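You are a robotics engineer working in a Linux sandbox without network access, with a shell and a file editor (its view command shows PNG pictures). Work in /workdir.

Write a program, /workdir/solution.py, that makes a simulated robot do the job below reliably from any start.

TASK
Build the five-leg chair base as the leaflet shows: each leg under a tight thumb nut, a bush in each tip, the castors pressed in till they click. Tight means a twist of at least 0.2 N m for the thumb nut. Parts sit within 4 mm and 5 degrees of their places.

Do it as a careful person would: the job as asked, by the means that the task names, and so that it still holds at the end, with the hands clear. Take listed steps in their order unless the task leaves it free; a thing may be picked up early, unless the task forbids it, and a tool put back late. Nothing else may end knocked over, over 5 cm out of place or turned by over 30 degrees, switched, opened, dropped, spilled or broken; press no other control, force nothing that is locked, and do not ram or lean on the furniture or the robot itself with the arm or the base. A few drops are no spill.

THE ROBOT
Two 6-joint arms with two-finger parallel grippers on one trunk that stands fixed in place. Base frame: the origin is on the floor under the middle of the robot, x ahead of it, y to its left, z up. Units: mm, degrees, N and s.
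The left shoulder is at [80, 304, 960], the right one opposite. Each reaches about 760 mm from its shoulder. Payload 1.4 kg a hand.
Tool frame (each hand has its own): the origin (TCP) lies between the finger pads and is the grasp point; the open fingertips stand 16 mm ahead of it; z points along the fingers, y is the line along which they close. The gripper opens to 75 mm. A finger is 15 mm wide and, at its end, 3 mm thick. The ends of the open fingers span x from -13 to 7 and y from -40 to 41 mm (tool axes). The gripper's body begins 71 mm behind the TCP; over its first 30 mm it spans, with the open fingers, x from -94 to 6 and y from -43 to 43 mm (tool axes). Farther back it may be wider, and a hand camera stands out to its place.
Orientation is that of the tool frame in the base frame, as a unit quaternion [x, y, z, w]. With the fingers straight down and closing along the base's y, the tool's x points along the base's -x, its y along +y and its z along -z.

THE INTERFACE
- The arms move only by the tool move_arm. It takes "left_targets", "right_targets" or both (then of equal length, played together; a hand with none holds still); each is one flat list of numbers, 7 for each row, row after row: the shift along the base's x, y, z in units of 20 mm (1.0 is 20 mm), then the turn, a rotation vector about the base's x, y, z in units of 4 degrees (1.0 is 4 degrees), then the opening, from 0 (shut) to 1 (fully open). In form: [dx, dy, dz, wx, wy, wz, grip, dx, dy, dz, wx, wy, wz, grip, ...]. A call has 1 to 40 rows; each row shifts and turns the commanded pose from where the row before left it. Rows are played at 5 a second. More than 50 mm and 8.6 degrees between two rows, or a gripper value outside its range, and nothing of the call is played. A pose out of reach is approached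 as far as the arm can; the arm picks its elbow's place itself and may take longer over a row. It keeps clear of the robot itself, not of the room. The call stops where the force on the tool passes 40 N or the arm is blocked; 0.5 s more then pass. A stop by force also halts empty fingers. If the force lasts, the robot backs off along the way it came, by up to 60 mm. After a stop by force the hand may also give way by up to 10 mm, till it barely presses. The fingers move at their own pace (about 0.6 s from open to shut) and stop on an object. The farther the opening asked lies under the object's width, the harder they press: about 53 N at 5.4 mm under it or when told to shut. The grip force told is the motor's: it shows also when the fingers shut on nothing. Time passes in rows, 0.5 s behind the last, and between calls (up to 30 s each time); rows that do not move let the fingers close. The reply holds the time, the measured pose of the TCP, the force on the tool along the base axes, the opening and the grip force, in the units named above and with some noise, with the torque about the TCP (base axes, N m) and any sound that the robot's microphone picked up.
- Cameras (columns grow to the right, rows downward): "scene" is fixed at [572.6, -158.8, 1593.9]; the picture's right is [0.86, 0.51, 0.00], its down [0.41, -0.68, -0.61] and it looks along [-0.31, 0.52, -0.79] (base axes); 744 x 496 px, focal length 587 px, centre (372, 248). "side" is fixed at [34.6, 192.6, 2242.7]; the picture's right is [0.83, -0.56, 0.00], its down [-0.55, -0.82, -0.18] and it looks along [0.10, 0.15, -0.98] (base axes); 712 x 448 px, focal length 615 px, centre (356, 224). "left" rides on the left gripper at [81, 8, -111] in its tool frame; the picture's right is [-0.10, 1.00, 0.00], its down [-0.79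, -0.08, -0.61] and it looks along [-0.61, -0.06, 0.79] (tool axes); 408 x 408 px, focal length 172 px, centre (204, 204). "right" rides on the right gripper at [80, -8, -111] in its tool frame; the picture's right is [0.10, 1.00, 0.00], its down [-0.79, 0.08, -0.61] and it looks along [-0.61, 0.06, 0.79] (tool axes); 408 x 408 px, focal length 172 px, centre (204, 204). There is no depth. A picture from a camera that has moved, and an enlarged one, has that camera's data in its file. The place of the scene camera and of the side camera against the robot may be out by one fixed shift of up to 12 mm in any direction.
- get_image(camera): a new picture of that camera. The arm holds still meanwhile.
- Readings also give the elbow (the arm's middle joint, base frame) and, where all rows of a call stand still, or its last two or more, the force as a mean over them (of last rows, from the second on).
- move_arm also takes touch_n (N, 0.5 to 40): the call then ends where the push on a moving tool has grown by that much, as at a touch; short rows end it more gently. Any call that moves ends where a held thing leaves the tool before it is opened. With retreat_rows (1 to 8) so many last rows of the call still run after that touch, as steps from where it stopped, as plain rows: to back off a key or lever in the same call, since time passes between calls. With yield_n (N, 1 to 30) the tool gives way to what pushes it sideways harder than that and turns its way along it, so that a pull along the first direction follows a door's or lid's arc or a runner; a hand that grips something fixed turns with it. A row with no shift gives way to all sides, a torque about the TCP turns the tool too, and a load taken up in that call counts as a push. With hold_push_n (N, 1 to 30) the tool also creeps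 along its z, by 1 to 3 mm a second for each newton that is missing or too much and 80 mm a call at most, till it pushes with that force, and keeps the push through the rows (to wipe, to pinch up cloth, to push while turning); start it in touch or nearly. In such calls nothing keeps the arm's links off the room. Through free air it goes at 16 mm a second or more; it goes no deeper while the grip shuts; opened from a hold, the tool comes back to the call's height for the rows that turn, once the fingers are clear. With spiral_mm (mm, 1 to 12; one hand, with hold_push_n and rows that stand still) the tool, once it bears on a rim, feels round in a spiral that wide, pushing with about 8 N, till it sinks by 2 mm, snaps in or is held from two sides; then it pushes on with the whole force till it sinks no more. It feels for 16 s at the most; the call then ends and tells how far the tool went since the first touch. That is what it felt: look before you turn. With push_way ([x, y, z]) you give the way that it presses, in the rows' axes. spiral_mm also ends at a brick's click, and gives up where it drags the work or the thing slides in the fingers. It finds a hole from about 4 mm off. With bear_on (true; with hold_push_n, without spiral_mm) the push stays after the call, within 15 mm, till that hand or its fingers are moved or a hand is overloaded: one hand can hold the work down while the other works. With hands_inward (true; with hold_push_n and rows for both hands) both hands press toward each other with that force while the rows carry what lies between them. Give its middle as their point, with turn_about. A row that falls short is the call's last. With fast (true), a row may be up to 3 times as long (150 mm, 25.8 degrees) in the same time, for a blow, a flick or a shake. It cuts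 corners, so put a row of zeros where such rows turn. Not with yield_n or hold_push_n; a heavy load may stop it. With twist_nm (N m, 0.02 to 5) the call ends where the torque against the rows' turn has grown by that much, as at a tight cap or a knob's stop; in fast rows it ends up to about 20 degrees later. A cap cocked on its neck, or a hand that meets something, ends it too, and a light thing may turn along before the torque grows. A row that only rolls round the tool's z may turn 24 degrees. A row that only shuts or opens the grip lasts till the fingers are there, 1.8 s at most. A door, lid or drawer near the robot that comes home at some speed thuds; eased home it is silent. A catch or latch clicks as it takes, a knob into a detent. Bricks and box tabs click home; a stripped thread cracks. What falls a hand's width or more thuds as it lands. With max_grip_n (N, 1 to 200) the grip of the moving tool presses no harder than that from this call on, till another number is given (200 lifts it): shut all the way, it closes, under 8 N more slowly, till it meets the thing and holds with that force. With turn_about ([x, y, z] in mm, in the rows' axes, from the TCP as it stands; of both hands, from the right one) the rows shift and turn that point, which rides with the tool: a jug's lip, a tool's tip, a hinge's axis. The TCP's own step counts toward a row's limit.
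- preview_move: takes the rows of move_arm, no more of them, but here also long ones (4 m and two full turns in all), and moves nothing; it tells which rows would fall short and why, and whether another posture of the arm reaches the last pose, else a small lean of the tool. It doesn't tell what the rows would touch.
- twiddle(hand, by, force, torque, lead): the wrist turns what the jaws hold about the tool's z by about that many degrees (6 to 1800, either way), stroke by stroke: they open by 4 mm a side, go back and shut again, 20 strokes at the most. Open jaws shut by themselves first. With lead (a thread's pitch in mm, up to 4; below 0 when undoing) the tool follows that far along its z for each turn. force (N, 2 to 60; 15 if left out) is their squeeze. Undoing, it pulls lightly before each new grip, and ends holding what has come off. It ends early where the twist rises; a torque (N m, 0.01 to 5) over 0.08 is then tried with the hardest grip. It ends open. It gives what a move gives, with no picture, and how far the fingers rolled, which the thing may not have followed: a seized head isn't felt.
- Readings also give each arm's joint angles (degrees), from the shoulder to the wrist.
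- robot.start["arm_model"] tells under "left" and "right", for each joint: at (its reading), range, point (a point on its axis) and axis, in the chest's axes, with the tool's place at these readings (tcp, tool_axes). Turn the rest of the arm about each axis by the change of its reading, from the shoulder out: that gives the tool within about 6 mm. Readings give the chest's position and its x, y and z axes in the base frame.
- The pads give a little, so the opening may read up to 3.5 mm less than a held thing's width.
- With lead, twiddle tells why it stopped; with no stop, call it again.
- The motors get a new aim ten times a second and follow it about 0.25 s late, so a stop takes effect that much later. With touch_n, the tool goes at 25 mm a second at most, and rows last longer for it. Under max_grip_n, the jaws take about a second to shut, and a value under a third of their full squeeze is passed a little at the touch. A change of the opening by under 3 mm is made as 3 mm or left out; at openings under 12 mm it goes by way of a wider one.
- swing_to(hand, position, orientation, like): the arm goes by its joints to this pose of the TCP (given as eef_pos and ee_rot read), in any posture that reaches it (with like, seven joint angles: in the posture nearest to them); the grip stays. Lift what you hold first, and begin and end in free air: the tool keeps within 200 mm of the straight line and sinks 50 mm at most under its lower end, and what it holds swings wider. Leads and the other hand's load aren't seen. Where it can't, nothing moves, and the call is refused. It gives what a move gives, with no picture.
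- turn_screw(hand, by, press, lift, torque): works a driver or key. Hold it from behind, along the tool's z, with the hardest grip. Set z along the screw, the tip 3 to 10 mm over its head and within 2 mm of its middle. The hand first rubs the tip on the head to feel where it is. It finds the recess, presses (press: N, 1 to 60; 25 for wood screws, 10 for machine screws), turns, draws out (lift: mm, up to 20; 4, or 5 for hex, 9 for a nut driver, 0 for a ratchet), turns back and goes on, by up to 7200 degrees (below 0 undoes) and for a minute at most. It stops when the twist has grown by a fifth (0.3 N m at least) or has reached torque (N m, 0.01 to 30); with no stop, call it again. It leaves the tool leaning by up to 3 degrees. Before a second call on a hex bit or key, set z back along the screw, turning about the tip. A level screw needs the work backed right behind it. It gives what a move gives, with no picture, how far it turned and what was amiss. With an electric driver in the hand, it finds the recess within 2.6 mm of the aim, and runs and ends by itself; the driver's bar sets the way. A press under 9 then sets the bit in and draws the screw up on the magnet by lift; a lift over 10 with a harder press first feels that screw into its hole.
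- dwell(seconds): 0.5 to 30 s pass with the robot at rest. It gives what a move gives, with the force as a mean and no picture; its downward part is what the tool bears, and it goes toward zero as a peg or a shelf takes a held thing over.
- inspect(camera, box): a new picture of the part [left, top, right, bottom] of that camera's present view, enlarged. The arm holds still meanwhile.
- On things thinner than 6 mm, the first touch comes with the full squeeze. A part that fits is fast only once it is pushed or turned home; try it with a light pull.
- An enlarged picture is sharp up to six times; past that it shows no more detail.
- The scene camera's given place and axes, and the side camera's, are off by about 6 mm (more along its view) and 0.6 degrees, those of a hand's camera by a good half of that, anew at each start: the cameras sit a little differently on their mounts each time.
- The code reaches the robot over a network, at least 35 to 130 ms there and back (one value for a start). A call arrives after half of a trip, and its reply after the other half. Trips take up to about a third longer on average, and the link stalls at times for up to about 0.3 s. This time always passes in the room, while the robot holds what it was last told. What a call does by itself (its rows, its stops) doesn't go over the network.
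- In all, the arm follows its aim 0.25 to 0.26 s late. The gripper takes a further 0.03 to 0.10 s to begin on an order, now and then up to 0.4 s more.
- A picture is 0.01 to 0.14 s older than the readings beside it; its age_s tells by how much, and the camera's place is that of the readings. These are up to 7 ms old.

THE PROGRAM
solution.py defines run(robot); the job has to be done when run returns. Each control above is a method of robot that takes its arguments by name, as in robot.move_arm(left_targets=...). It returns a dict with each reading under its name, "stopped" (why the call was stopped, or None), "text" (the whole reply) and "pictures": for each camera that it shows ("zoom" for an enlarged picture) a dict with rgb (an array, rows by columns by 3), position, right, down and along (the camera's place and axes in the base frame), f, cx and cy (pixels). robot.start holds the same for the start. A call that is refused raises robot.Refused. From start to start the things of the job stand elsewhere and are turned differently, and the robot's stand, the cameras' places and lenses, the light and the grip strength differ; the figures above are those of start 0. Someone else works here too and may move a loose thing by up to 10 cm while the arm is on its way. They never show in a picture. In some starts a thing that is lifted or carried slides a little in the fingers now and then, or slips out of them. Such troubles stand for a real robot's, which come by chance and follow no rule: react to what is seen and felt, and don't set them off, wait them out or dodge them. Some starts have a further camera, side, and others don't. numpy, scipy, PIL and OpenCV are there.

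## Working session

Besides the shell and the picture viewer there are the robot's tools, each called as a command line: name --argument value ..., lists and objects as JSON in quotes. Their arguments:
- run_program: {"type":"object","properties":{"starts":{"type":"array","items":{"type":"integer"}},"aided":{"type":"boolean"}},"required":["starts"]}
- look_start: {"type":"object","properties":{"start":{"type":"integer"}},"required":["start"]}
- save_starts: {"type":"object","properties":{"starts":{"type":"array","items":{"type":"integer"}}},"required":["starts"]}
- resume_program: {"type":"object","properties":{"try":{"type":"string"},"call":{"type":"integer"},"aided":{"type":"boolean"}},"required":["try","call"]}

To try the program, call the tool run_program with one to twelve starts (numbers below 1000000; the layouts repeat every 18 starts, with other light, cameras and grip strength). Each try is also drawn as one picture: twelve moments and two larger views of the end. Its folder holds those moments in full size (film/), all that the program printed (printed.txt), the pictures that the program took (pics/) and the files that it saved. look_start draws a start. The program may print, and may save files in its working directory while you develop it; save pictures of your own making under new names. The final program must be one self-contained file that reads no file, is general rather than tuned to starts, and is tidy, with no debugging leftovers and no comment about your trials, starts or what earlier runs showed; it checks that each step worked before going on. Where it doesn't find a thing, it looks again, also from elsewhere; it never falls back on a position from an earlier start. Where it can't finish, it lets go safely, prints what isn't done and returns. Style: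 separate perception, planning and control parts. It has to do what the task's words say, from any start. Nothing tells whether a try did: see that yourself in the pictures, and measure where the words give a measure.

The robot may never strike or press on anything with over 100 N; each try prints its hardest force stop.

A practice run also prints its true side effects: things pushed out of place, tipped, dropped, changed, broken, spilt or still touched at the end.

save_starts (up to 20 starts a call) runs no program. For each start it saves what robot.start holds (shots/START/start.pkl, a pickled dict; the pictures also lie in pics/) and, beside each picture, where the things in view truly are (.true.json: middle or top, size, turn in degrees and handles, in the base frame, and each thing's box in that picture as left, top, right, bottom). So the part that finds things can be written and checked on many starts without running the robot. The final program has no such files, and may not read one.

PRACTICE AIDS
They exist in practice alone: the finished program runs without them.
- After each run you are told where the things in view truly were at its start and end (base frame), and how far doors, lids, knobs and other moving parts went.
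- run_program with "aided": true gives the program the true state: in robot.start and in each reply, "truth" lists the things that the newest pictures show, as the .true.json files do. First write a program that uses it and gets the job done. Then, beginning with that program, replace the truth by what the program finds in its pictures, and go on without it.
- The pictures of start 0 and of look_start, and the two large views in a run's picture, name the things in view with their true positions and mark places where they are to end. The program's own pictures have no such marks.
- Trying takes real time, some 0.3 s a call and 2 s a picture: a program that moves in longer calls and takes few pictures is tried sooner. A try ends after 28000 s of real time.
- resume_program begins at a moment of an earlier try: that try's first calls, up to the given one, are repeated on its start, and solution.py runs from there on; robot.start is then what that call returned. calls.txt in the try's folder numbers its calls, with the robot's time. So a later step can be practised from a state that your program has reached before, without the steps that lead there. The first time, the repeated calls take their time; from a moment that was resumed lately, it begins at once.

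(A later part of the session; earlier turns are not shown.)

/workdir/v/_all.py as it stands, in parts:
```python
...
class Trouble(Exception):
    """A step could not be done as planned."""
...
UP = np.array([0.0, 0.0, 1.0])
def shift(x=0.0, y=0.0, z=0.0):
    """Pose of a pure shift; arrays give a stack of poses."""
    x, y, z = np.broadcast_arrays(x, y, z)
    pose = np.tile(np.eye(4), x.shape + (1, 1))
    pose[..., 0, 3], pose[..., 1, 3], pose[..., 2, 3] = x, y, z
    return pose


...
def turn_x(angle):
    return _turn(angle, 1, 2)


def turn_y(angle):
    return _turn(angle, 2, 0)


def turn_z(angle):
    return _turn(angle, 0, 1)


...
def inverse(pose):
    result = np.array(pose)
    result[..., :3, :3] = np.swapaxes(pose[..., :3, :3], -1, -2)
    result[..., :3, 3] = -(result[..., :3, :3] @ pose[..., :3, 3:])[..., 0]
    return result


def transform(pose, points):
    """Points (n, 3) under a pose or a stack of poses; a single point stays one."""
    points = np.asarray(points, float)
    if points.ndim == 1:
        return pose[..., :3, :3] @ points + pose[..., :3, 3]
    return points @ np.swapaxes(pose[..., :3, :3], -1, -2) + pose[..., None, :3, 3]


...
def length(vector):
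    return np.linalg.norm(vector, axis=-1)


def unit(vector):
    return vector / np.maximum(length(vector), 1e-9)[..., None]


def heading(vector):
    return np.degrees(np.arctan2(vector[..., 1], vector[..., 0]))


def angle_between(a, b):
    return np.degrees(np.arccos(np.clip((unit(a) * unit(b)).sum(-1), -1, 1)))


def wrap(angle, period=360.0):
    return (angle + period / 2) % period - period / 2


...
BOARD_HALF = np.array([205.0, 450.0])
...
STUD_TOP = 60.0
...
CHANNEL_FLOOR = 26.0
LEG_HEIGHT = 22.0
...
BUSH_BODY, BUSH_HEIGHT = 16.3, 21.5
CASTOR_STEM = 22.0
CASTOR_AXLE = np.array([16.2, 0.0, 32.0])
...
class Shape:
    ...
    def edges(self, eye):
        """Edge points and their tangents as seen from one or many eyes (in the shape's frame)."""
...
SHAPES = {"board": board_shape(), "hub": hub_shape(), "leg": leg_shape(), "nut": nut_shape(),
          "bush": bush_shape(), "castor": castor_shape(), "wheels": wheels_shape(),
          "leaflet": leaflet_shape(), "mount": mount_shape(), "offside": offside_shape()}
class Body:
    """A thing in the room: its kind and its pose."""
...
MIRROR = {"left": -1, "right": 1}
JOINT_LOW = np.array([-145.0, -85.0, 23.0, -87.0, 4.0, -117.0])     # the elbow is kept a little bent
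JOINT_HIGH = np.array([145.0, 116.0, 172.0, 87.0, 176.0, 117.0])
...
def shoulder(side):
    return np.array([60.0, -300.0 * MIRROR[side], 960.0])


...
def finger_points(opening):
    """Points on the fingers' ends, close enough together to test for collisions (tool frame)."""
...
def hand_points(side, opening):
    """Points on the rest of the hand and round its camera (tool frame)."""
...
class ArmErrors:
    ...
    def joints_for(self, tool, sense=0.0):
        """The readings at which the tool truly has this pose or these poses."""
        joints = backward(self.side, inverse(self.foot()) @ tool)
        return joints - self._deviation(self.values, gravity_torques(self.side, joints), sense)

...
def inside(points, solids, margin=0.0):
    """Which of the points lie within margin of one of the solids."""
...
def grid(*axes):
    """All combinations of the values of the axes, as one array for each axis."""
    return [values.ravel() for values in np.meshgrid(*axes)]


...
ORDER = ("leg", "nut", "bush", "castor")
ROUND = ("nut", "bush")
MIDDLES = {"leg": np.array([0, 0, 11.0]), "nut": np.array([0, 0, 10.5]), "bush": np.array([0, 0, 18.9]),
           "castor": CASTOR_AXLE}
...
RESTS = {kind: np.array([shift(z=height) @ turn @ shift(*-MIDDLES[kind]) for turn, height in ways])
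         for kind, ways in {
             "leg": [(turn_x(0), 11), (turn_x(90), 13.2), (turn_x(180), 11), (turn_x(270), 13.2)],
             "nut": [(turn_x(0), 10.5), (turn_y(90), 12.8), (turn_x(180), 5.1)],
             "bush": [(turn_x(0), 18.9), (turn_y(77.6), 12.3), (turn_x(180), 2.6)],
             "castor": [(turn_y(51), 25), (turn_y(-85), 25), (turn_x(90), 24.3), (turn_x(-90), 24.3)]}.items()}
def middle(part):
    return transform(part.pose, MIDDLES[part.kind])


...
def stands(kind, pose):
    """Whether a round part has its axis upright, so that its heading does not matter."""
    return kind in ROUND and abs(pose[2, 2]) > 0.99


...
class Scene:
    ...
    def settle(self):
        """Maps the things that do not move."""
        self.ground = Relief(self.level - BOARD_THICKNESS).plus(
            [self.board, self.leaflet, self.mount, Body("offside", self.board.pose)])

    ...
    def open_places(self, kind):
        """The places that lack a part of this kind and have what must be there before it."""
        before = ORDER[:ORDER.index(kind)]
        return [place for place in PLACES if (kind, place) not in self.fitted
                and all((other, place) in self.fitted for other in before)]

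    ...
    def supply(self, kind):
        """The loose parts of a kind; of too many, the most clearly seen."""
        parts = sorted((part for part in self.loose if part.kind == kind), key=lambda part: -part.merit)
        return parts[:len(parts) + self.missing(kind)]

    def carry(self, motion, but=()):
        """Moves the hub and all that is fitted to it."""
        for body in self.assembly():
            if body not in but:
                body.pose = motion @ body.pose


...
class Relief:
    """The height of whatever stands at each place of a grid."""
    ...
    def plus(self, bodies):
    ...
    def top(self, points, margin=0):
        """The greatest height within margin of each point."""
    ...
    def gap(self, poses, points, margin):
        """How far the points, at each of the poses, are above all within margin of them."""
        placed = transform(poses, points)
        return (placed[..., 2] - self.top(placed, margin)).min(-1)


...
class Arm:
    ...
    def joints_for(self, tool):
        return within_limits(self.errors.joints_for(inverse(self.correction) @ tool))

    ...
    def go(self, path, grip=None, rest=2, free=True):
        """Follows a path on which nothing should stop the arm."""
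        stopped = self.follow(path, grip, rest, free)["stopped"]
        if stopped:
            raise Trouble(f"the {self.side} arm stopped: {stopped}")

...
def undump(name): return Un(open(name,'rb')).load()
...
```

```bash
cd /workdir && cat runs/016_start4/out.txt | cut -c1-200 | head -44 | grep -v "^back"; cat runs/017_start4/out.txt | cut -c1-200 | head -28; cat runs/018_start4/out.txt | cut -c1-200 | sed -n 1,22p; tail -12 x/old/e4.py | cut -c1-250
```

```text
stroke 0 z7.7 #2 t221 [444.65 198.44 823.87] err [-0.26 -0.03  1.77 -0.38 -0.48  0.93] F [ 7.2 -2.7 -1.5] M [-0.15 -0.07  0.08] w 25.9/14
    lag [ 0.3  -1.31  0.79 -0.46  0.68 -1.17] ([445.0, 200.0, 812.0], -149.0, [490.0, 200.0, 779.0], -90.0)
stroke 1 z7.0 #7 t235 [444.8  198.8  823.46] err [-0.16  0.56  0.41  0.12 -0.14  0.95] F [ 7.  -2.2 -1. ] M [-0.12 -0.16  0.08] w 25.7/14
    lag [ 0.28 -1.63  0.97 -0.62  0.42 -1.22] ([445.0, 200.0, 811.0], 24.0, [490.0, 200.0, 779.0], -90.0)
stroke 2 z6.3 #12 t250 [445.9  202.   822.99] err [-0.48  0.24  0.57 -0.09 -0.21  0.61] F [ 7.9 -3.  -1.5] M [-0.03  0.16  0.09] w 26.3/15
    lag [ 0.22 -1.32  0.63 -0.46  0.54 -0.86] ([445.0, 200.0, 811.0], -164.0, [490.0, 200.0, 779.0], -90.0)
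stroke 3 z5.7 #17 t264 [445.43 200.34 821.26] err [ 0.03  0.64  0.6   0.13 -0.22  0.89] F [ 5.5 -1.8 -0.7] M [-0.12 -0.15  0.09] w 26.3/14
    lag [ 0.25 -1.46  0.8  -0.49  0.2  -1.1 ] ([445.0, 200.0, 810.0], 7.0, [490.0, 200.0, 779.0], -90.0)
stroke 4 z5.0 #22 t278 [445.57 200.5  820.98] err [ 0.09  0.67  0.76  0.01 -0.2   1.12] F [ 7.  -1.  -1.8] M [-0.06 -0.12  0.08] w 25.7/14
    lag [ 0.32 -1.49  0.87 -0.51 -0.54 -1.18] ([445.0, 200.0, 809.0], 178.0, [490.0, 200.0, 779.0], -90.0)
stroke 5 z4.4 #27 t292 [445.86 201.45 820.21] err [ 0.1   0.55  0.61  0.24 -0.24  0.98] F [ 7.4 -2.4  0.3] M [-0.08 -0.1   0.12] w 25.9/15
    lag [ 0.19 -1.57  0.88 -0.43  0.1  -1.11] ([445.0, 200.0, 809.0], -10.0, [490.0, 200.0, 779.0], -90.0)
stroke 6 z3.7 #32 t306 [445.39 199.75 819.33] err [ 0.09  0.33  0.79  0.11 -0.26  0.86] F [ 7.2 -1.7 -0.8] M [-0.03 -0.01  0.13] w 26.3/14
    lag [ 0.21 -1.56  0.83 -0.41 -0.65 -0.95] ([445.0, 200.0, 808.0], 162.0, [490.0, 200.0, 779.0], -90.0)
stroke 7 z3.1 #37 t320 [445.81 200.8  819.68] err [ 0.2   0.39  0.62  0.23 -0.07  0.65] F [ 7.5 -2.6 -1.6] M [ 0.01 -0.06  0.11] w 26.1/14
    lag [ 0.19 -1.71  1.08 -0.67 -0.14 -0.64] ([445.0, 200.0, 808.0], -27.0, [490.0, 200.0, 779.0], -90.0)
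stroke 8 z2.4 #42 t334 [445.29 200.14 817.5 ] err [ 0.21  0.88  0.36  0.08 -0.17  1.09] F [ 7.  -1.9 -0.6] M [-0.11 -0.15  0.08] w 25.7/13
    lag [ 0.32 -1.69  0.97 -0.39 -0.59 -0.92] ([445.0, 200.0, 807.0], 145.0, [490.0, 200.0, 779.0], -90.0)
stroke 9 z1.7 #47 t348 [445.56 200.95 817.41] err [-0.09  0.21  0.35  0.07 -0.1   1.04] F [ 5.9 -2.3 -1.3] M [-0.06 -0.16  0.1 ] w 26.3/14
    lag [ 0.19 -1.74  1.03 -0.44 -0.52 -0.99] ([445.0, 200.0, 806.0], -43.0, [490.0, 200.0, 779.0], -90.0)
CHECKPOINT d9 48
stroke 10 z1.1 #52 t362 [445.42 200.28 816.13] err [0.07 0.46 0.4  0.27 0.02 1.22] F [ 8.2 -2.4  0. ] M [ 0.01 -0.11  0.1 ] w 26.3/15
    lag [ 0.19 -1.96  1.32 -0.7  -0.53 -1.18] ([445.0, 200.0, 806.0], 128.0, [490.0, 200.0, 779.0], -90.0)
CHECKPOINT d10 53
stroke 11 z0.4 #57 t376 [445.07 199.86 815.61] err [ 0.04  0.8   0.44 -0.1  -0.58  2.23] F [ 8.  -2.1 -1. ] M [-0.03 -0.01  0.26] w 25.9/15
    lag [ 0.33 -1.58  0.65  0.23 -0.6  -2.1 ] ([445.0, 200.0, 805.0], -58.0, [490.0, 200.0, 779.0], -90.0)
CHECKPOINT d11 58
stroke 12 z-0.2 #62 t391 [445.08 199.22 816.21] err [-0.65 -1.18  1.33  0.24 -0.32  1.52] F [ 6.  -2.8 -1.4] M [-0.09 -0.04  0.25] w 26.1/11
    lag [-0.06 -1.66  0.94 -0.32  0.19 -1.8 ] ([445.0, 200.0, 805.0], -58.0, [490.0, 200.0, 779.0], -90.0)
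CHECKPOINT d12 63
stroke 13 z-0.9 #67 t405 [448.04 208.18 815.23] err [ 2.88  8.5   1.41  1.47 -0.91  2.03] F [ 7.8 -1.2 -1.4] M [0.07 0.03 0.22] w 25.9/11
back #2 t369 [445.04 199.76 815.83] err [ 0.04  0.44 -1.67  0.29  0.19 -0.26] F [ 7.7 -2.2 -2.5] M [ 0.05  0.07 -0.07] w 38.2/0
stroke #4 t379 [444.64 200.59 814.15] err [-0.42  1.46 -0.49 -0.1  -0.55  4.14] F [-2.2  2.2  0.5] M [ 0.    0.11 -0.09] w 25.9/15 stopped in row 27 (left hand): the torque grew by the amount asked; t
stopped in row 27 (left hand): the torque grew by the amount asked; the commanded pose is now the measured one -185.67905990950118 ([445.0, 200.0, 805.0], -58.0, [490.0, 200.0, 779.0], -90.0)
grip #8 t387 [440.77 198.32 816.81]  F [ 5.8 -1.2  0.1] M [-0.02  0.02 -0.23] w 25.7/57
CHECKPOINT e 8
lead 1.5 #9 t388 [440.28 196.98 816.7 ]  F [ 6.5 -0.8  0.4] M [-0.04  0.11 -0.1 ] w 25.7/57
    turned -0.2 lag [ 0.11 -0.5   0.08  0.28  0.01 -1.17] ([445.0, 200.0, 805.0], -57.0, [490.0, 200.0, 779.0], -90.0)
lead 2.5 #11 t390 [439.88 197.26 816.53]  F [2.4 0.2 0.6] M [-0.11  0.04  0.01] w 25.7/57
    turned -0.2 lag [ 0.41 -0.49  0.04  0.21 -0.03 -2.  ] ([445.0, 200.0, 805.0], -57.0, [490.0, 200.0, 779.0], -90.0)
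lead 3.5 #13 t391 [439.78 197.37 816.34]  F [0.1 1.  0.6] M [-0.16  0.    0.19] w 25.7/57
    turned -0.4 lag [ 0.49 -0.45 -0.02  0.32  0.01 -2.81] ([445.0, 200.0, 805.0], -57.0, [490.0, 200.0, 779.0], -90.0)
lead 4.5 #15 t393 [439.78 197.28 816.34]  F [-0.1  2.2  0.5] M [-0.05  0.04  0.28] w 25.7/57
    turned -0.5 lag [ 0.57 -0.4  -0.06  0.34  0.03 -3.76] ([445.0, 200.0, 805.0], -58.0, [490.0, 200.0, 779.0], -90.0)
lead 5.5 #17 t394 [440.14 197.3  816.4 ]  F [ 3.4  0.8 -0.1] M [0.02 0.12 0.38] w 25.7/57
    turned -1.2 lag [ 0.6  -0.36 -0.1   0.44 -0.05 -4.21] ([445.0, 200.0, 805.0], -58.0, [490.0, 200.0, 779.0], -90.0)
lead 6.5 #19 t396 [440.1  197.34 816.48]  F [ 3.3  0.6 -0.3] M [0.01 0.14 0.36] w 25.7/57
    turned -2.6 lag [ 0.65 -0.36 -0.11  0.37  0.03 -4.46] ([445.0, 200.0, 805.0], -60.0, [490.0, 200.0, 779.0], -90.0)
lead 8.0 #21 t397 [440.13 197.6  816.54]  F [ 4.7 -0.3 -0.2] M [-0.04  0.09  0.48] w 25.7/57
    turned -5.0 lag [ 0.71 -0.34 -0.13  0.43  0.02 -4.88] ([445.0, 200.0, 805.0], -62.0, [490.0, 200.0, 779.0], -90.0)
lead 9.5 #23 t398 [440.14 197.78 816.48]  F [ 5.6 -0.8  0.4] M [0.01 0.06 0.56] w 25.7/57
    turned -8.0 lag [ 0.77 -0.36 -0.13  0.47  0.01 -5.61] ([445.0, 200.0, 805.0], -65.0, [490.0, 200.0, 779.0], -90.0)
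lead 11.0 #25 t400 [440.22 197.72 816.41]  F [ 4.5 -1.4  0.6] M [0.08 0.04 0.64] w 25.7/57
    turned -12.5 lag [ 0.82 -0.45  0.02  0.43  0.21 -5.68] ([445.0, 200.0, 805.0], -68.0, [490.0, 200.0, 779.0], -90.0)
ease #27 t401 [440.8  198.76 816.53]  F [ 5.1 -2.   0.3] M [-0.07  0.09 -0.18] w 25.7/57
    turned -12.0 ([445.0, 200.0, 805.0], -68.0, [490.0, 200.0, 779.0], -90.0)
undo 1.5 #29 t403 [441.02 199.04 816.44]  F [ 5.7 -0.6 -0.7] M [-0.18  0.12 -0.35] w 25.7/57
    turned -11.2 lag [ 0.14 -0.6   0.27  0.23 -0.09  0.85] ([445.0, 200.0, 805.0], -68.0, [490.0, 200.0, 779.0], -90.0)
undo 2.5 #31 t404 [441.26 199.19 816.44]  F [ 6.  -0.4  0.9] M [-0.2   0.15 -0.36] w 25.7/57
lead 3.0 #1 t388 [439.88 197.27 816.53]  F [ 0.5  1.5 -0.6] M [-0.17 -0.04  0.1 ] w 25.7/57
lead 6.0 #2 t390 [440.14 197.02 816.58]  F [ 4.5 -0.2  0.7] M [-0.05  0.18  0.34] w 25.7/57
lead 8.0 #3 t391 [439.96 197.28 816.55]  F [ 3.1 -0.4 -0.2] M [-0.11  0.13  0.42] w 25.7/57
lead 9.0 #4 t392 [440.07 197.46 816.51]  F [ 3.1 -0.2  1.2] M [0.03 0.12 0.54] w 25.7/57
lead 10.0 #5 t394 [440.08 197.65 816.57]  F [ 2.8 -0.2 -0.8] M [-0.02  0.08  0.58] w 25.7/58
anchor #9 t399 [437.73 198.04 867.06]  F [-0.4  1.  -1.9] M [ 0.01 -0.08 -0.06] w 43.7/0
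over #10 t401 [348.87 200.82 848.93] err [-0.1   1.06  1.93  0.21 -0.1   0.39] F [ 6.6 -1.1 -1.4] M [ 0.11  0.05 -0.1 ] w 43.7/0
at #11 t404 [348.34 199.37 797.34] err [-0.63 -0.39  0.34 -0.02  0.32 -0.04] F [ 0.1 -0.1  2.7] M [0.04 0.03 0.07] w 43.7/0
shut #12 t405 [348.72 200.8  797.86]  F [ 0.8 -0.8 -0.6] M [0.09 0.03 0.  ] w 24.5/56
moved #13 t407 [343.57 157.71 797.51] err [-13.95   9.77  -0.35   1.3    2.21  -7.95] F [-10.4   7.2   1.2] M [-0.57 -0.77 -1.14] w 24.8/57
   lag [-0.19  1.11 -1.47 -1.29 -0.99  8.12] [([483.0, 180.0, 779.0], -82.0, 0), ([377.0, 163.0, 786.0], -170.0, 0), ([438.0, 174.0, 805.0], -57.0, 0)] [503.01 199.33 749.  ]
moved #15 t409 [360.94 108.34 797.54] err [-22.92   7.06  -0.32   0.29   2.86 -13.11] F [-8.4  7.3  2.2] M [-0.33 -0.17 -2.04] w 25.2/57
   lag [-0.8   1.27 -1.81 -1.4   0.25 12.7 ] [([490.0, 161.0, 779.0], -69.0, 0), ([391.0, 121.0, 786.0], -157.0, 0), ([447.0, 145.0, 805.0], -44.0, 0)] [503.01 199.33 749.  ]
moved #17 t411 [392.91  71.44 797.17] err [-31.68   5.    -0.69   0.31   4.18 -13.47] F [-10.4   7.    0.4] M [-0.27 -0.08 -2.02] w 26.5/57
   lag [-0.92  1.29 -2.02 -2.45  0.99 12.99] [([500.0, 159.0, 779.0], -52.0, 0), ([417.0, 92.0, 786.0], -140.0, 0), ([464.0, 131.0, 805.0], -27.0, 0)] [503.01 199.33 749.  ]
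moved #19 t413 [390.7   66.94 797.39] err [-13.89  15.5   -0.47   2.38   1.86 -11.29] F [10.1  0.3 -0.7] M [ 0.02  0.95 -2.06] w 27.7/57
   lag [ 0.48 -1.56  0.83 -3.36 -1.51 12.11] [([500.0, 159.0, 779.0], -52.0, 0), ([417.0, 92.0, 786.0], -140.0, 0), ([464.0, 131.0, 805.0], -27.0, 0)] [483.01 184.33 749.  ]
moved #21 t415 [389.65  65.31 797.82] err [ 5.06 28.87 -0.05  4.98 -1.6  -9.87] F [13.2  3.3  0.9] M [-0.01  0.79 -1.98] w 28.1/58
   lag [ 1.93 -1.18  1.   -2.1  -5.65 12.1 ] [([499.0, 159.0, 779.0], -52.0, 0), ([417.0, 92.0, 786.0], -140.0, 0), ([464.0, 131.0, 805.0], -27.0, 0)] [463.01 169.33 749.  ]
obs hub #26 | cam  [-0.86 -0.48 -0.2  -0.14 -0.05 -0.12] | hub 0.33 [-0.59 -2.64  0.    0.    0.   -0.35]
[489.3 179.2 749. ] -135.38902854023615 [([499.0, 159.0, 779.0], -52.0, 0), ([416.0, 92.0, 786.0], -140.0, 0), ([464.0, 131.0, 805.0], -27.0, 0)]
cal right 0.58 866 [-0.79 -3.73 -1.78  2.43 -1.58  4.93]
    r=lin(L,T,5);show(L,'at nut',r,T)
    r=L.set_grip(0);show(L,'shut',r,T)
    grasp=inverse(L.tool)@nut.pose
    r=lin(L,shift(z=100)@T);show(L,'lift',r)
    seat=lambda:hub.pose@shift(STUD_RADIUS,0,CHANNEL_FLOOR+LEG_HEIGHT)
    goal=lambda:shift(*seat()[:3,3])@turn_z(40)
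    goto(L,shift(z=50)@goal()@inverse(grasp));nut.pose=L.tool@grasp;show(L,'over')
    grasp=insert(L,B,nut,goal,[0,0,0],12,lambda:{hub:sliding(2,1),nut:loosely(1.5,1.5)},lambda:[(nut.position,30)],yaw=False)
    checkpoint('c',(state(L),state(Rt),[b.pose for b in B]))
    for k in range(3):
        r=L.call('twiddle',hand='left',by=360,force=15,torque=.25,lead=1.25);show(L,'twiddle',r);P(r['text'].split('\n')[-1],[k for k in r.keys() if not k.startswith(('left','right'))])
        nut.pose=shift(*seat()[:2,3],nut.position[2]-1);observe(L,B,{hub:sliding(3,2),nut:np.diag([1,1,2,1,1,0.])},[(nut.position,30)],'tw');P('nut',nut.position-seat()[:3,3],truth('nut')[0],truth('hub'))
```

View /workdir/start0/pics/000_scene.png

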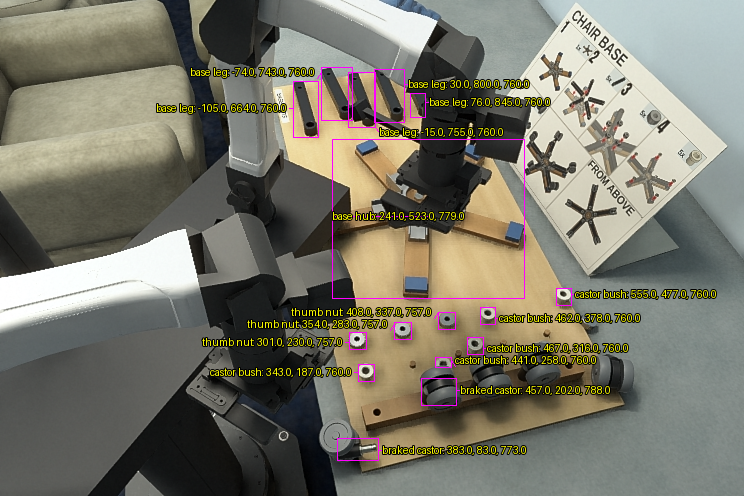

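```bash
cd /workdir && cat runs/025_start4/out.txt | cut -c1-260 | tail -30; cat runs/023_start4/out.txt | cut -c1-220 | tail -16; cat runs/022_start4/out.txt | cut -c1-220 | tail -32
```

```text
z 810 #3 t599 [ 751.39 -297.82  814.65] err [ 1.39  2.18  4.65  0.15 -0.09  0.  ] F [-12.5   0.8   3.5] M [ 0.04  0.1  -0.07] w 40.3/0
   cam [ 618.98 -305.61  788.85]
z 795 #4 t601 [ 750.83 -299.89  800.12] err [ 0.83  0.11  5.12  0.14 -0.1  -0.07] F [-0.3  0.8  2.7] M [ 0.    0.12 -0.09] w 40.3/0
   cam [ 618.41 -307.52  774.3 ]
z 785 #5 t603 [ 751.19 -298.79  789.29] err [ 1.19  1.21  4.29 -0.08 -0.15  0.05] F [-11.    0.2   3.9] M [ 0.03  0.13 -0.06] w 40.3/0
   cam [ 618.82 -306.79  763.39]
z 778 #6 t604 [ 749.98 -300.31  780.  ] err [-0.02 -0.31  2.    0.01  0.16 -0.03] F [-12.8   0.2   4.8] M [-0.08  0.18 -0.02] w 40.3/0
   cam [ 617.46 -308.09  754.8 ]
z 772 #7 t606 [ 752.49 -298.09  781.15] err [ 2.49  1.91  9.15 -0.07 -0.32  0.03] F [-15.1  -0.7   5.9] M [ 0.    0.35 -0.01] w 40.3/0
   cam [ 620.18 -306.04  754.85]
z 766 #8 t607 [ 752.42 -300.22  780.85] err [ 2.42 -0.22 14.85  0.01 -0.33 -0.04] F [-10.6   1.    8.8] M [-0.06  1.1  -0.07] w 40.3/0
   cam [ 620.12 -307.98  754.51]
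z 760 #9 t609 [ 755.69 -297.93  782.27] err [ 5.69  2.07 22.27 -0.06 -0.92  0.03] F [-17.2   1.1  10.7] M [0.02 1.12 0.05] w 40.3/0
   cam [ 623.67 -305.86  754.59]
Traceback (most recent call last):
  File "solution.py", line 1007, in run
    try: main(R)
         ~~~~^^^
  File "solution.py", line 1117, in main
    lin(A,far(880,65));goto(A,hand_pose([470,-40,1000],-30,0));PP={}
                       ~~~~^^^^^^^^^^^^^^^^^^^^^^^^^^^^^^^^^^^
  File "solution.py", line 1015, in goto
    a.correction=np.eye(4);q=a.errors.joints_for(T);assert not np.isnan(q).any(),'reach'
                                                           ^^^^^^^^^^^^^^^^^^^^^
AssertionError: reach

pull 8 #11 t600 [437.87  24.13 849.52]  F [ -6.8  -5.7 -10.6] M [-0.16  0.12 -0.06] w 48.4/57
([445.0, 22.0, 819.0], -26.0, 0, [783.0, 855.0]) ([433.0, 28.0, 793.0], -65.0, 0, [782.0, 805.0])
Traceback (most recent call last):
  File "solution.py", line 1007, in run
    try: main(R)
         ~~~~^^^
  File "solution.py", line 1117, in main
    A.set_grip(0,2);A.set_grip(70);lin(A,shift(z=40)@A.tool)
                                   ~~~^^^^^^^^^^^^^^^^^^^^^^
  File "solution.py", line 1017, in lin
    def lin(a,T,step=12,**k): return a.follow(a.line(T,step),**k)
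                                              ~~~~~~^^^^^^^^
  File "solution.py", line 924, in line
    raise Trouble("out of reach")
<run_path>.Trouble: out of reach

obs hover #37 | cam  [ 0.02 -0.31 -0.21 -0.1  -0.06 -0.02] | hub 0.82 [-0.01 -0.29  0.    0.    0.   -0.02] | leg 0.73 [-0.14 -0.28  0.    0.    0.   -0.05] | bush 0.94 [-0.08 -0.21  0.    0.    0.    0.  ] | castor 0.79
   off [ 0.57  0.67 24.31] [ 0.03 -0.2   0.26] in hand [ 5.7   0.23 39.02] [-0.02  0.   -1.  ]
dip #38 t571 [366.33  44.39 854.28]  F [-4.3 -4.2  0.6] M [-0.03 -0.01  0.03] w 48.2/57
obs dip #41 | cam  [-0.12  0.44 -0.83 -0.05 -0.08  0.  ] | hub 0.82 [-0.1   0.17  0.    0.    0.    0.03] | leg 0.69 [-0.44 -0.13  0.    0.    0.    0.08] | bush 0.87 [-0.45  0.05  0.    0.    0.    0.  ] | castor 0.77 [
   off [-0.87  0.43 12.54] [-0.34  0.7   0.53] in hand [ 6.16  0.3  38.7 ] [-0.03  0.   -1.  ]
([372.0, 40.0, 831.0], -38.0, 3, [794.0, 868.0]) [362.78  47.37 802.2 ]
CHECKPOINT i 41
press 0 #42 t572 [367.75  45.72 850.49] err [ 1.29  1.79 10.43  0.06  0.38  0.09] F [3.  3.  1.2] M [-0.07  0.06  0.02] w 48.2/56
     ([373.0, 41.0, 827.0], -39.0, 3, [791.0, 864.0])
press 0 #44 t574 [366.96  45.78 846.38] err [0.5  1.85 6.32 0.04 0.26 0.2 ] F [5.5 3.9 0.7] M [-0.04  0.07  0.09] w 48.2/56
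     ([372.0, 41.0, 823.0], -39.0, 3, [787.0, 860.0])
press 3 #46 t575 [367.88  44.65 841.77] err [ 1.42  0.73  1.7  -0.04 -0.1   0.05] F [8.5 6.5 1.5] M [0.07 0.09 0.05] w 48.2/56
     ([373.0, 40.0, 819.0], -39.0, 0, [783.0, 854.0])
press 6 #48 t576 [368.16  43.95 841.19] err [ 1.7   0.02  1.12  0.08 -0.37 -0.02] F [7.8 6.5 4.6] M [-0.01  0.07  0.05] w 48.2/57
     ([373.0, 40.0, 819.0], -39.0, 0, [783.0, 854.0])
press 10 #50 t577 [368.39  42.86 840.08] err [ 1.93 -1.07  0.01 -0.15 -0.26 -0.  ] F [-3.7 -4.1  7.5] M [ 0.06 -0.04  0.02] w 48.2/57
     ([373.0, 40.0, 819.0], -39.0, 0, [783.0, 854.0])
press 15 #52 t578 [368.28  42.65 839.08] err [ 1.82 -1.28 -0.99 -0.29 -0.28 -0.07] F [-2.1 -1.2 12.2] M [ 0.   -0.08  0.06] w 48.2/57
     ([373.0, 40.0, 819.0], -39.0, 0, [783.0, 854.0])
press 20 #54 t580 [368.51  41.96 837.96] err [ 2.05 -1.97 -2.1  -0.41 -0.21 -0.11] F [-0.3 -0.8 15.3] M [ 0.03 -0.02  0.03] w 48.2/57
     ([373.0, 40.0, 818.0], -39.0, 2, [782.0, 854.0])
press 25 #56 t581 [369.1   41.35 837.07] err [ 2.64 -2.57 -3.   -0.43 -0.27 -0.2 ] F [ 1.9  1.  19.4] M [0.05 0.03 0.05] w 48.2/56
     ([374.0, 39.0, 818.0], -39.0, 3, [781.0, 855.0])
press 30 #58 t582 [367.43  41.75 835.9 ] err [ 0.97 -2.17 -4.17 -0.29  0.19 -0.29] F [-3.5 -2.2 24.3] M [ 0.12 -0.28 -0.06] w 48.4/57 heard: snap
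     ([373.0, 40.0, 818.0], -39.0, 0, [782.0, 853.0])
open #61 t584 [368.21  43.84 840.67]  F [-3.9 -3.5 -1.7] M [ 0.02 -0.02  0.01] w 70.4/0
obs done #64 | cam  [ 0.49 -1.72  0.5   0.14  0.07  0.03] | hub 0.80 [-0.19 -0.31  0.    0.    0.    0.04] | leg 0.74 [0.87 0.31 0.   0.   0.   0.18] | castor 0.88 [ 0.12 -0.43  0.19  0.66  1.19  0.43]
([373.0, 40.0, 818.0], -39.0, 0, [782.0, 853.0]) [362.78  47.37 802.2 ] [[  0.77   0.64   0.02 362.9 ]
 [ -0.64   0.77  -0.01  46.94]
 [ -0.02  -0.     1.   802.39]
 [  0.     0.     0.     1.  ]]
CHECKPOINT j 64
```

```bash
cd /workdir && cat > m/55_grasps.py <<'E'


# =============================================================================
# Planning: grasps, and the chain of picks and puts that brings a part to its seat
# =============================================================================

class Grasps:
    """Ways to pinch a kind of part: poses of the tool in its frame, all round some closing lines.

    A line is a frame whose y runs between the pads, the width there, how far ahead
    of the TCP it may lie between the fingers (the best first), and a cost.
    """

    PAD_MIDDLE = -1.5

    def __init__(self, kind, lines):
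        rows = []
        for (frame, width, aheads, cost), flip in itertools.product(lines, (0, 180)):
            points = np.r_[finger_points(width + 4), hand_points("left", width + 4)]
            for rank, ahead in enumerate(aheads):
                pinch = np.array([self.PAD_MIDDLE, 0, ahead])
                poses = frame @ turn_y(np.arange(0, 360, 10.0)) @ turn_z(flip) @ shift(*-pinch)
                clear = ~inside(transform(poses, points), SHAPES[kind].solids, 1.4).any(1)
                rows += [(pose, pinch, width, cost + 1.2 * rank) for pose in poses[clear]]
        self.poses, self.pinches, self.widths, self.costs = (np.array(column) for column in zip(*rows))


GRASPS = {
    "leg": Grasps("leg", [(shift(x, 0, 11) @ turn_x(roll), width, (11, 16), cost)
                          for x, cost in ((-22, 0), (10, 0.5), (40, 2)) for roll, width in ((0, 24.9), (90, 22))]),
    "nut": Grasps("nut", [(shift(z=10.5), 25.6, (9, 12, 14.5), 0)]),
    "bush": Grasps("bush", [(shift(z=18.9), 24.1, (9.5, 12.5), 0), (shift(z=6), 16.9, (11,), 3)]),
    "castor": Grasps("castor", [(shift(8, 0, 32), 48.6, (8,), 0), (shift(*CASTOR_AXLE), 48.6, (8, 15), 1)]
                     + [(shift(*CASTOR_AXLE) @ shift(y=y) @ turn_y(-spin) @ turn_z(90), 50, (10,), 4)
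                        for y in (-17, 17) for spin in (0, 51, -85)])}
# How far above its seat a part meets the stud or the rim, and how far above it the fingers let go.
ENTRY = {"leg": STUD_TOP - CHANNEL_FLOOR, "nut": STUD_TOP - CHANNEL_FLOOR - LEG_HEIGHT, "bush": BUSH_BODY,
         "castor": CASTOR_STEM}
RELEASE = {"leg": 0.0, "nut": 0.0, "bush": 8.0, "castor": 0.0}
STROKE = 95.0               # a nut is turned from this roll of the hand to its opposite
REGRASP_COST = 12.0


def hand_roll(side, tools):
    """How far tools that point down are turned from having the camera toward the shoulder."""
    return wrap(heading(-tools[..., :3, 0]) - heading(tools[..., :3, 3] - shoulder(side)))


def reach_costs(arm, tools):
    """How awkward tool poses are for the arm; infinite where it does not reach them."""
    joints = arm.errors.joints_for(tools)
    room = np.minimum(joints - JOINT_LOW, JOINT_HIGH - joints)
    strain = (np.maximum(1 - room / [10, 15, 28, 15, 35, 12], 0) ** 2).sum(-1)
    tilt, lean = angle_between(tools[..., :3, 2], -UP), joints[..., 4] - 90
    return np.where((room >= 0).all(-1), 3 * strain + (tilt / 40) ** 2 + (lean / 50) ** 2, np.inf)


def clearance_costs(side, tools, opening, relief):
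    """How cramped the hand is at tool poses; infinite where it would touch something."""
    fingers, hand = finger_points(opening), hand_points(side, opening)
    costs = np.where(relief.gap(tools, fingers, 2) > 1.2, 0.0, np.inf)
    for points, margin, height, cost in ((hand, 4, 3, np.inf), (fingers, 4, 2, 3), (fingers, 8, 2, 1),
                                         (hand, 8, 7, 4), (hand, 16, 12, 1.5)):
        left = np.flatnonzero(np.isfinite(costs))
        costs[left] += np.where(relief.gap(tools[left], points, margin) > height, 0, cost)
    return costs


def pose_costs(arm, tools, openings, relief):
    """The cost of putting the tool at each of any array of poses."""
    shape, openings = tools.shape[:-2], np.broadcast_to(openings, tools.shape[:-2]).ravel()
    tools, costs = tools.reshape(-1, 4, 4), np.full(len(openings), np.inf)
    near = np.flatnonzero((tools[:, 2, 2] < -0.37) & (length(tools[:, :3, 3] - shoulder(arm.side)) < 790))
    for some in np.array_split(near, len(near) // 4000 + 1):
        costs[some] = reach_costs(arm, tools[some])
        some = some[np.isfinite(costs[some])]
        for opening in np.unique(openings[some]):
            alike = some[openings[some] == opening]
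            costs[alike] += clearance_costs(arm.side, tools[alike], opening, relief)
    return costs.reshape(shape)


def twins(part):
    """The poses that a part may be said to have: all those round its axis, if it is round."""
    if part.kind not in ROUND:
        return part.pose[None]
    upward = part.pose[2, :3]
    return part.pose @ turn_z(heading(upward) * (abs(upward[2]) < 0.9) + np.arange(0, 360, 15.0))


def free_spots(scene, relief, kind):
    """Places on the board with room round them: some that both arms reach, and some by the left one."""
    x, y = grid(*[np.arange(-half + 32, half - 31, 12.0) for half in BOARD_HALF])
    places = transform(scene.board.pose, np.c_[x, y, 0 * x])
    radii = np.array([length((places - shoulder(side))[:, :2]) for side in MIRROR])
    least = 24 if kind in ROUND else 36
    cramped = sum(relief.top(places, margin) > scene.level + 1 for margin in (least + 12, least + 28))
    spots = []
    for remoteness, count in ((radii.max(0), 7 * (kind != "leg")), (abs(radii[0] - 380), 3 + 5 * (kind == "leg"))):
        ranks = np.where(relief.top(places, least) > scene.level + 1, np.inf, remoteness + 35 * cramped)
        for _ in range(count):
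            if np.isfinite(ranks.min()):
                spots.append(places[ranks.argmin()])
                ranks[length(places - spots[-1]) < 40 + 30 * (kind == "leg")] = np.inf
    return spots


# Turns by which a part may be let go askew, to topple into its way of lying.
TOPPLES = {"leg": [turn_x(-28), turn_x(28)], "nut": [], "bush": [], "castor": [turn_y(-32)]}


def stagings(scene, relief, kind, rests):
    """Poses in which a part can be put down, the numbers of the states they lead to, and which are askew."""
    shape, yaws, rows = SHAPES[kind], turn_z(np.arange(0, 360, 15.0)), []
    points = shape.edges(np.array([0, 0, 500.0]))[0][::3]
    for spot, number in itertools.product(free_spots(scene, relief, kind), rests):
        rest, first = RESTS[kind][number], len(rows)
        poses = shift(*spot) @ yaws @ rest
        under = relief.top(transform(poses, points), 10)
        roomy = (under < scene.level + 1).all(1) & ((under < scene.level - 1).mean(1) < 0.15)
        for yaw, pose in zip(yaws[roomy], poses[roomy]):
            state = first if stands(kind, rest) else len(rows)
            rows.append((pose, state, False))
            for topple in TOPPLES[kind] * (len(rests) > 2 and number == 0):
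                askew = topple @ rest
                askew[:3, 3] += transform(rest, MIDDLES[kind]) - transform(askew, MIDDLES[kind])
                rows.append((shift(*spot) @ yaw @ shift(z=3 - transform(askew, points)[:, 2].min()) @ askew, state, True))
    if not rows:
        raise Trouble("there is no room to put a part down")
    return (np.array(column) for column in zip(*rows))


class Pick:
    """A planned pick: the part's pose, the tool's pose in its frame (true to it, and as made) and the opening."""

    def __init__(self, cost, arm, part, pose, number, skew, opening):
        grasps = GRASPS[part.kind]
        self.cost, self.arm, self.part, self.pose, self.opening = cost, arm, part, pose, opening
        self.true_grasp, self.pinch, self.width = grasps.poses[number], grasps.pinches[number], grasps.widths[number]
        self.grasp = self.true_grasp @ shift(*self.pinch) @ skew @ shift(*-self.pinch)


class Planner:
    """Finds by value iteration what it costs to get a part of one kind from each grasp to an open seat.

    With no open seat the aim is only to get it out of the way. A wide planner also
    tries the unusual ways of lying.
    """

    # Turns of the hand about its x, y and z away from a true grasp; the part gives way to the pads.
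    SKEWS = [([0], [0], [0]), ([-20, -12, 0, 12, 20], [0], [-30, -15, 0, 15, 30]),
             ([-8, 0, 8], [-4, -2, 0, 2, 4], [-46, -42, -38, -34, -28, -20, 20, 28, 34, 38, 42, 46])]

    def __init__(self, scene, arms, kind, places, wide=False):
        self.scene, self.arms, self.kind, self.relief = scene, arms, kind, scene.relief()
        rests = range(len(RESTS[kind]) if wide else 1 + (kind == "castor"))
        self.stagings, states, askew = stagings(scene, self.relief, kind, rests)
        seats = [(place, pose) for place in places for pose in twins(Body(kind, scene.seat(kind, place)))]
        self.places, self.seats = [place for place, _ in seats], np.reshape([pose for _, pose in seats], (-1, 4, 4))
        grasps = GRASPS[kind]
        seat = {arm: self._seat_costs(arm, grasps.poses, grasps.widths).min(0, initial=np.inf) for arm in arms}
        put = {arm: self._put_costs(arm, grasps.poses, grasps.widths) for arm in arms}
        self.onward = np.full(len(states), np.inf if places else 0.0) + 10 * askew
        for _ in range(5):
            self.holding = {arm: np.minimum(seat[arm], (put[arm] + self.onward[:, None]).min(0)) + grasps.costs
                            for arm in arms}
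            if places:
                picks = np.min([(put[arm] + self.holding[arm]).min(1) for arm in arms], 0)
                values = np.full(len(states), np.inf)
                np.minimum.at(values, states[~askew], picks[~askew])
                self.onward = REGRASP_COST + values[states] + 10 * askew

    def _put_costs(self, arm, grasps, widths):
        return pose_costs(arm, shift(z=0.5) @ self.stagings[:, None] @ grasps, widths + 16, self.relief)

    def _seat_costs(self, arm, grasps, widths):
        kind, tools = self.kind, self.seats[:, None] @ grasps
        costs = pose_costs(arm, shift(z=RELEASE[kind]) @ tools, widths + 10, self.relief)
        left = np.isfinite(costs)
        costs[left] += reach_costs(arm, shift(z=ENTRY[kind] + 12) @ tools[left])
        costs += angle_between(abs(grasps[:, :3, 1]), np.array([0, 1.0, 0])) ** 2 / 20
        if kind == "nut":
            costs[:, angle_between(grasps[:, :3, 2], -UP) > 6] = np.inf
            return costs + abs(hand_roll(arm.side, tools) - STROKE) / 25
        camera_behind = transform(grasps, [80, 0, -111])[:, 0] > 0
        return costs + {"leg": 3, "bush": 0, "castor": 6}[kind] * camera_behind

    def best_pick(self, part, level=0, relief=None, failures=()):
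        """The pick of this part that leads to a seat most cheaply; the level tells how skew it may be."""
        grasps, poses, best = GRASPS[self.kind], twins(part), None
        angles = grid(*map(np.array, self.SKEWS[level]))
        skews = turn_y(angles[1]) @ turn_x(angles[0]) @ turn_z(angles[2])
        skew_costs = (angles[0] / 9) ** 2 + (angles[2] / 14) ** 2
        for arm, (spare, cost) in itertools.product(self.arms, ((18, 0), (11, 2.5))):
            tilts = angle_between((poses[:, None] @ grasps.poses)[..., :3, 2], -UP)
            twin, number = np.nonzero(np.isfinite(self.holding[arm]) & (tilts < 72))
            tools = poses[twin] @ grasps.poses[number] @ shift(*grasps.pinches[number].T)
            slant = 90 - angle_between(tools[:, :3, 1], UP)
            tools = tools[:, None] @ skews @ shift(*-grasps.pinches[number].T)[:, None]
            openings = grasps.widths[number] + spare
            costs = pose_costs(arm, tools, openings[:, None], relief or self.relief) + skew_costs + cost
            costs += (self.holding[arm][number] + (slant / 15) ** 2)[:, None]
            for failed in failures:
                costs += 15 * (abs(tools - failed)[..., :3, :] < [0.35, 0.35, 0.35, 15]).all((-1, -2))
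            if costs.min(initial=np.inf) < (best.cost if best else np.inf):
                row, column = np.unravel_index(costs.argmin(), costs.shape)
                best = Pick(costs.min(), arm, part, poses[twin[row]], number[row], skews[column], openings[row])
        return best

    def destination(self, arm, may_seat=True):
        """Where the arm best takes what it holds: the place (None for the board) and the part's pose there."""
        grasp, width = inverse(arm.hold)[None], np.array([arm.width])
        put, seat = self._put_costs(arm, grasp, width)[:, 0], self._seat_costs(arm, grasp, width)[:, 0]
        put = put + np.minimum(self.onward, 1e3)
        if may_seat and seat.min(initial=np.inf) < put.min():
            return self.places[seat.argmin()], self.seats[seat.argmin()]
        return None, self.stagings[put.argmin()] if np.isfinite(put.min()) else None


def hub_goal(scene):
    """The shift that brings all of the hub's seats within the left arm's reach, clear of the loose parts."""
    away = (scene.hub.position - shoulder("left")) * [1, 1, 0]
    needed = np.clip(length(away), 365, 408) - length(away)
    if abs(needed) < 12:
        return None
    relief, outline = Relief(0.0).plus(scene.loose), transform(scene.hub.pose, SHAPES["hub"].points)
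    turns = np.arange(-30, 31, 10.0)
    moves = transform(turn_z(turns), unit(away)) * needed / np.cos(np.radians(turns))[:, None]
    touched = [(relief.top(outline + move * np.linspace(0.2, 1, 5)[:, None, None], 6) > 0).sum() for move in moves]
    return moves[np.argmin(touched + abs(turns) / 10)]
E
cat > t10.py <<'E'
from dev import *
import time
def gd(arm,T):
    q=arm.errors.joints_for(T);return '%s tilt%.0f J5%+.0f J6%+.0f el%.0f'%(arm.side[0],angle_between(T[:3,2],-UP),q[4]-90,q[5],q[2])
def choose(S,arms,kind):
    for wide,level in((0,0),(0,1),(1,0),(1,1),(1,2)):
        if level==0: pl=Planner(S,arms,kind,S.open_places(kind),wide)
        p=[x for x in(pl.best_pick(q,level) for q in S.supply(kind)) if x]
        if p: return pl,min(p,key=lambda x:x.cost),(wide,level)
    return pl,None,None
for s in map(int,sys.argv[1:]):
    W=undump(f'v/world{s}.pkl');S=W.scene;S.settle();arms=list(W.arms.values());t=time.time()
    m=hub_goal(S);print('==',s,'hub',S.hub.position,m)
    if m is not None: S.carry(shift(*m))
    for kind in ORDER:
        for n in range(22):
            if not S.open_places(kind): break
            if not S.supply(kind):
                for pl_ in S.open_places(kind): S.fitted[kind,pl_]=Body(kind,S.seat(kind,pl_));print('  fake',kind)
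                break
            pl,p,lv=choose(S,arms,kind)
            if not p:
                print('  STUCK',[(kind,middle(q).round()) for q in S.supply(kind)]);S.loose=[q for q in S.loose if q.kind!=kind];continue
            a=p.arm;txt='  %s %s %s c%.0f %s'%(kind,middle(p.part)[:2].round(),lv if lv!=(0,0) else '',p.cost,gd(a,p.pose@p.grasp))
            a.hold=inverse(p.true_grasp);a.width=p.width;S.loose.remove(p.part);pl.relief=S.relief()
            place,pose=pl.destination(a);p.part.pose=pose
            if os.environ.get('V') or lv!=(0,0) or p.cost>30: print(txt,'->',place if place is not None else (middle(p.part)[:2].round(),round(angle_between(pose[:3,2],UP))),gd(a,pose@p.true_grasp))
            if place is None: S.loose.append(p.part)
            else: S.fitted[kind,place]=p.part
        print(' ',kind,n,'moves',end=';' if not os.environ.get('V') else '\n')
    print(' %.0fs'%(time.time()-t))
E
export OMP_NUM_THREADS=1; V=1 python t10.py 2
```

```text
== 2 hub [501.77 219.78 745.92] [-40.33   7.32  -0.  ]
  leg [537. 568.]  c2 l tilt10 J5+8 J6-114 el58 -> 4 l tilt10 J5+8 J6-72 el81
  leg [408. 565.]  c4 l tilt0 J5-2 J6+47 el84 -> 2 l tilt0 J5-2 J6-75 el105
  leg [472. 565.]  c4 l tilt1 J5-2 J6+51 el61 -> 3 l tilt0 J5-2 J6+12 el118
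  leg [345. 565.]  c13 l tilt2 J5-3 J6+37 el91 -> (array([316.,  54.]), 0) l tilt0 J5-2 J6-69 el101
  leg [316.  54.]  c2 l tilt10 J5+8 J6+99 el109 -> 1 l tilt10 J5+4 J6+32 el52
  leg [619. 548.] (0, 1) c15 l tilt22 J5-16 J6-89 el30 -> 0 l tilt10 J5-5 J6-22 el54
  leg 6 moves
  nut [341. -20.]  c0 l tilt0 J5-2 J6-98 el85 -> 2 l tilt0 J5-2 J6+88 el102
  nut [406. -17.]  c0 l tilt0 J5-2 J6-46 el47 -> 0 l tilt0 J5-2 J6+90 el73
  nut [500.  -5.]  c3 l tilt0 J5-2 J6+103 el26 -> 4 l tilt0 J5-2 J6+83 el92
  nut [529. -49.]  c12 r tilt0 J5-1 J6-106 el52 -> (array([411., -30.]), 0) r tilt0 J5-1 J6+59 el82
  nut [411. -30.]  c0 l tilt0 J5-2 J6-89 el58 -> 1 l tilt0 J5-2 J6+94 el80
  nut [654.  -9.]  c16 r tilt40 J5-5 J6-7 el44 -> (array([316.,  -6.]), 0) r tilt40 J5+1 J6+1 el143
  nut [316.  -6.]  c0 l tilt0 J5-2 J6-96 el95 -> 3 l tilt0 J5-2 J6+94 el112
  nut 7 moves
  bush [482. -78.]  c0 r tilt0 J5-1 J6-20 el54 -> 4 r tilt0 J5-1 J6+85 el68
  bush [301. -76.]  c0 l tilt0 J5-2 J6-90 el73 -> 2 l tilt0 J5-2 J6-99 el112
  bush [ 440. -102.]  c2 l tilt20 J5-20 J6+111 el51 -> 3 l tilt20 J5-0 J6-8 el111
  bush [658. -93.]  c7 r tilt50 J5+38 J6+41 el49 -> 0 r tilt50 J5-4 J6-4 el50
  STUCK [('bush', array([ 719., -112.,  749.]))]
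  fake bush
  bush 5 moves
  castor [ 418. -160.]  c6 l tilt45 J5+38 J6+49 el42 -> 0 l tilt50 J5-16 J6-17 el84
  castor [ 494. -160.]  c15 r tilt35 J5+9 J6+13 el117 -> (array([316.,  42.]), 51) r tilt11 J5+2 J6-21 el62
  castor [316.  42.]  c2 l tilt31 J5-32 J6+103 el124 -> 2 l tilt20 J5+18 J6+92 el106
  castor [ 570. -160.]  c15 r tilt36 J5+7 J6+11 el97 -> (array([316.,  42.]), 51) r tilt11 J5+2 J6-21 el62
  castor [316.  42.]  c2 l tilt21 J5-22 J6+106 el121 -> 1 l tilt30 J5+16 J6+29 el58
  castor [ 646. -160.]  c16 r tilt36 J5+5 J6+8 el65 -> (array([316.,  42.]), 51) r tilt11 J5+2 J6-21 el60
  castor [316.  42.]  c2 l tilt31 J5-32 J6+103 el124 -> 4 l tilt20 J5-21 J6-74 el84
  fake castor
  castor 7 moves
 22s
```

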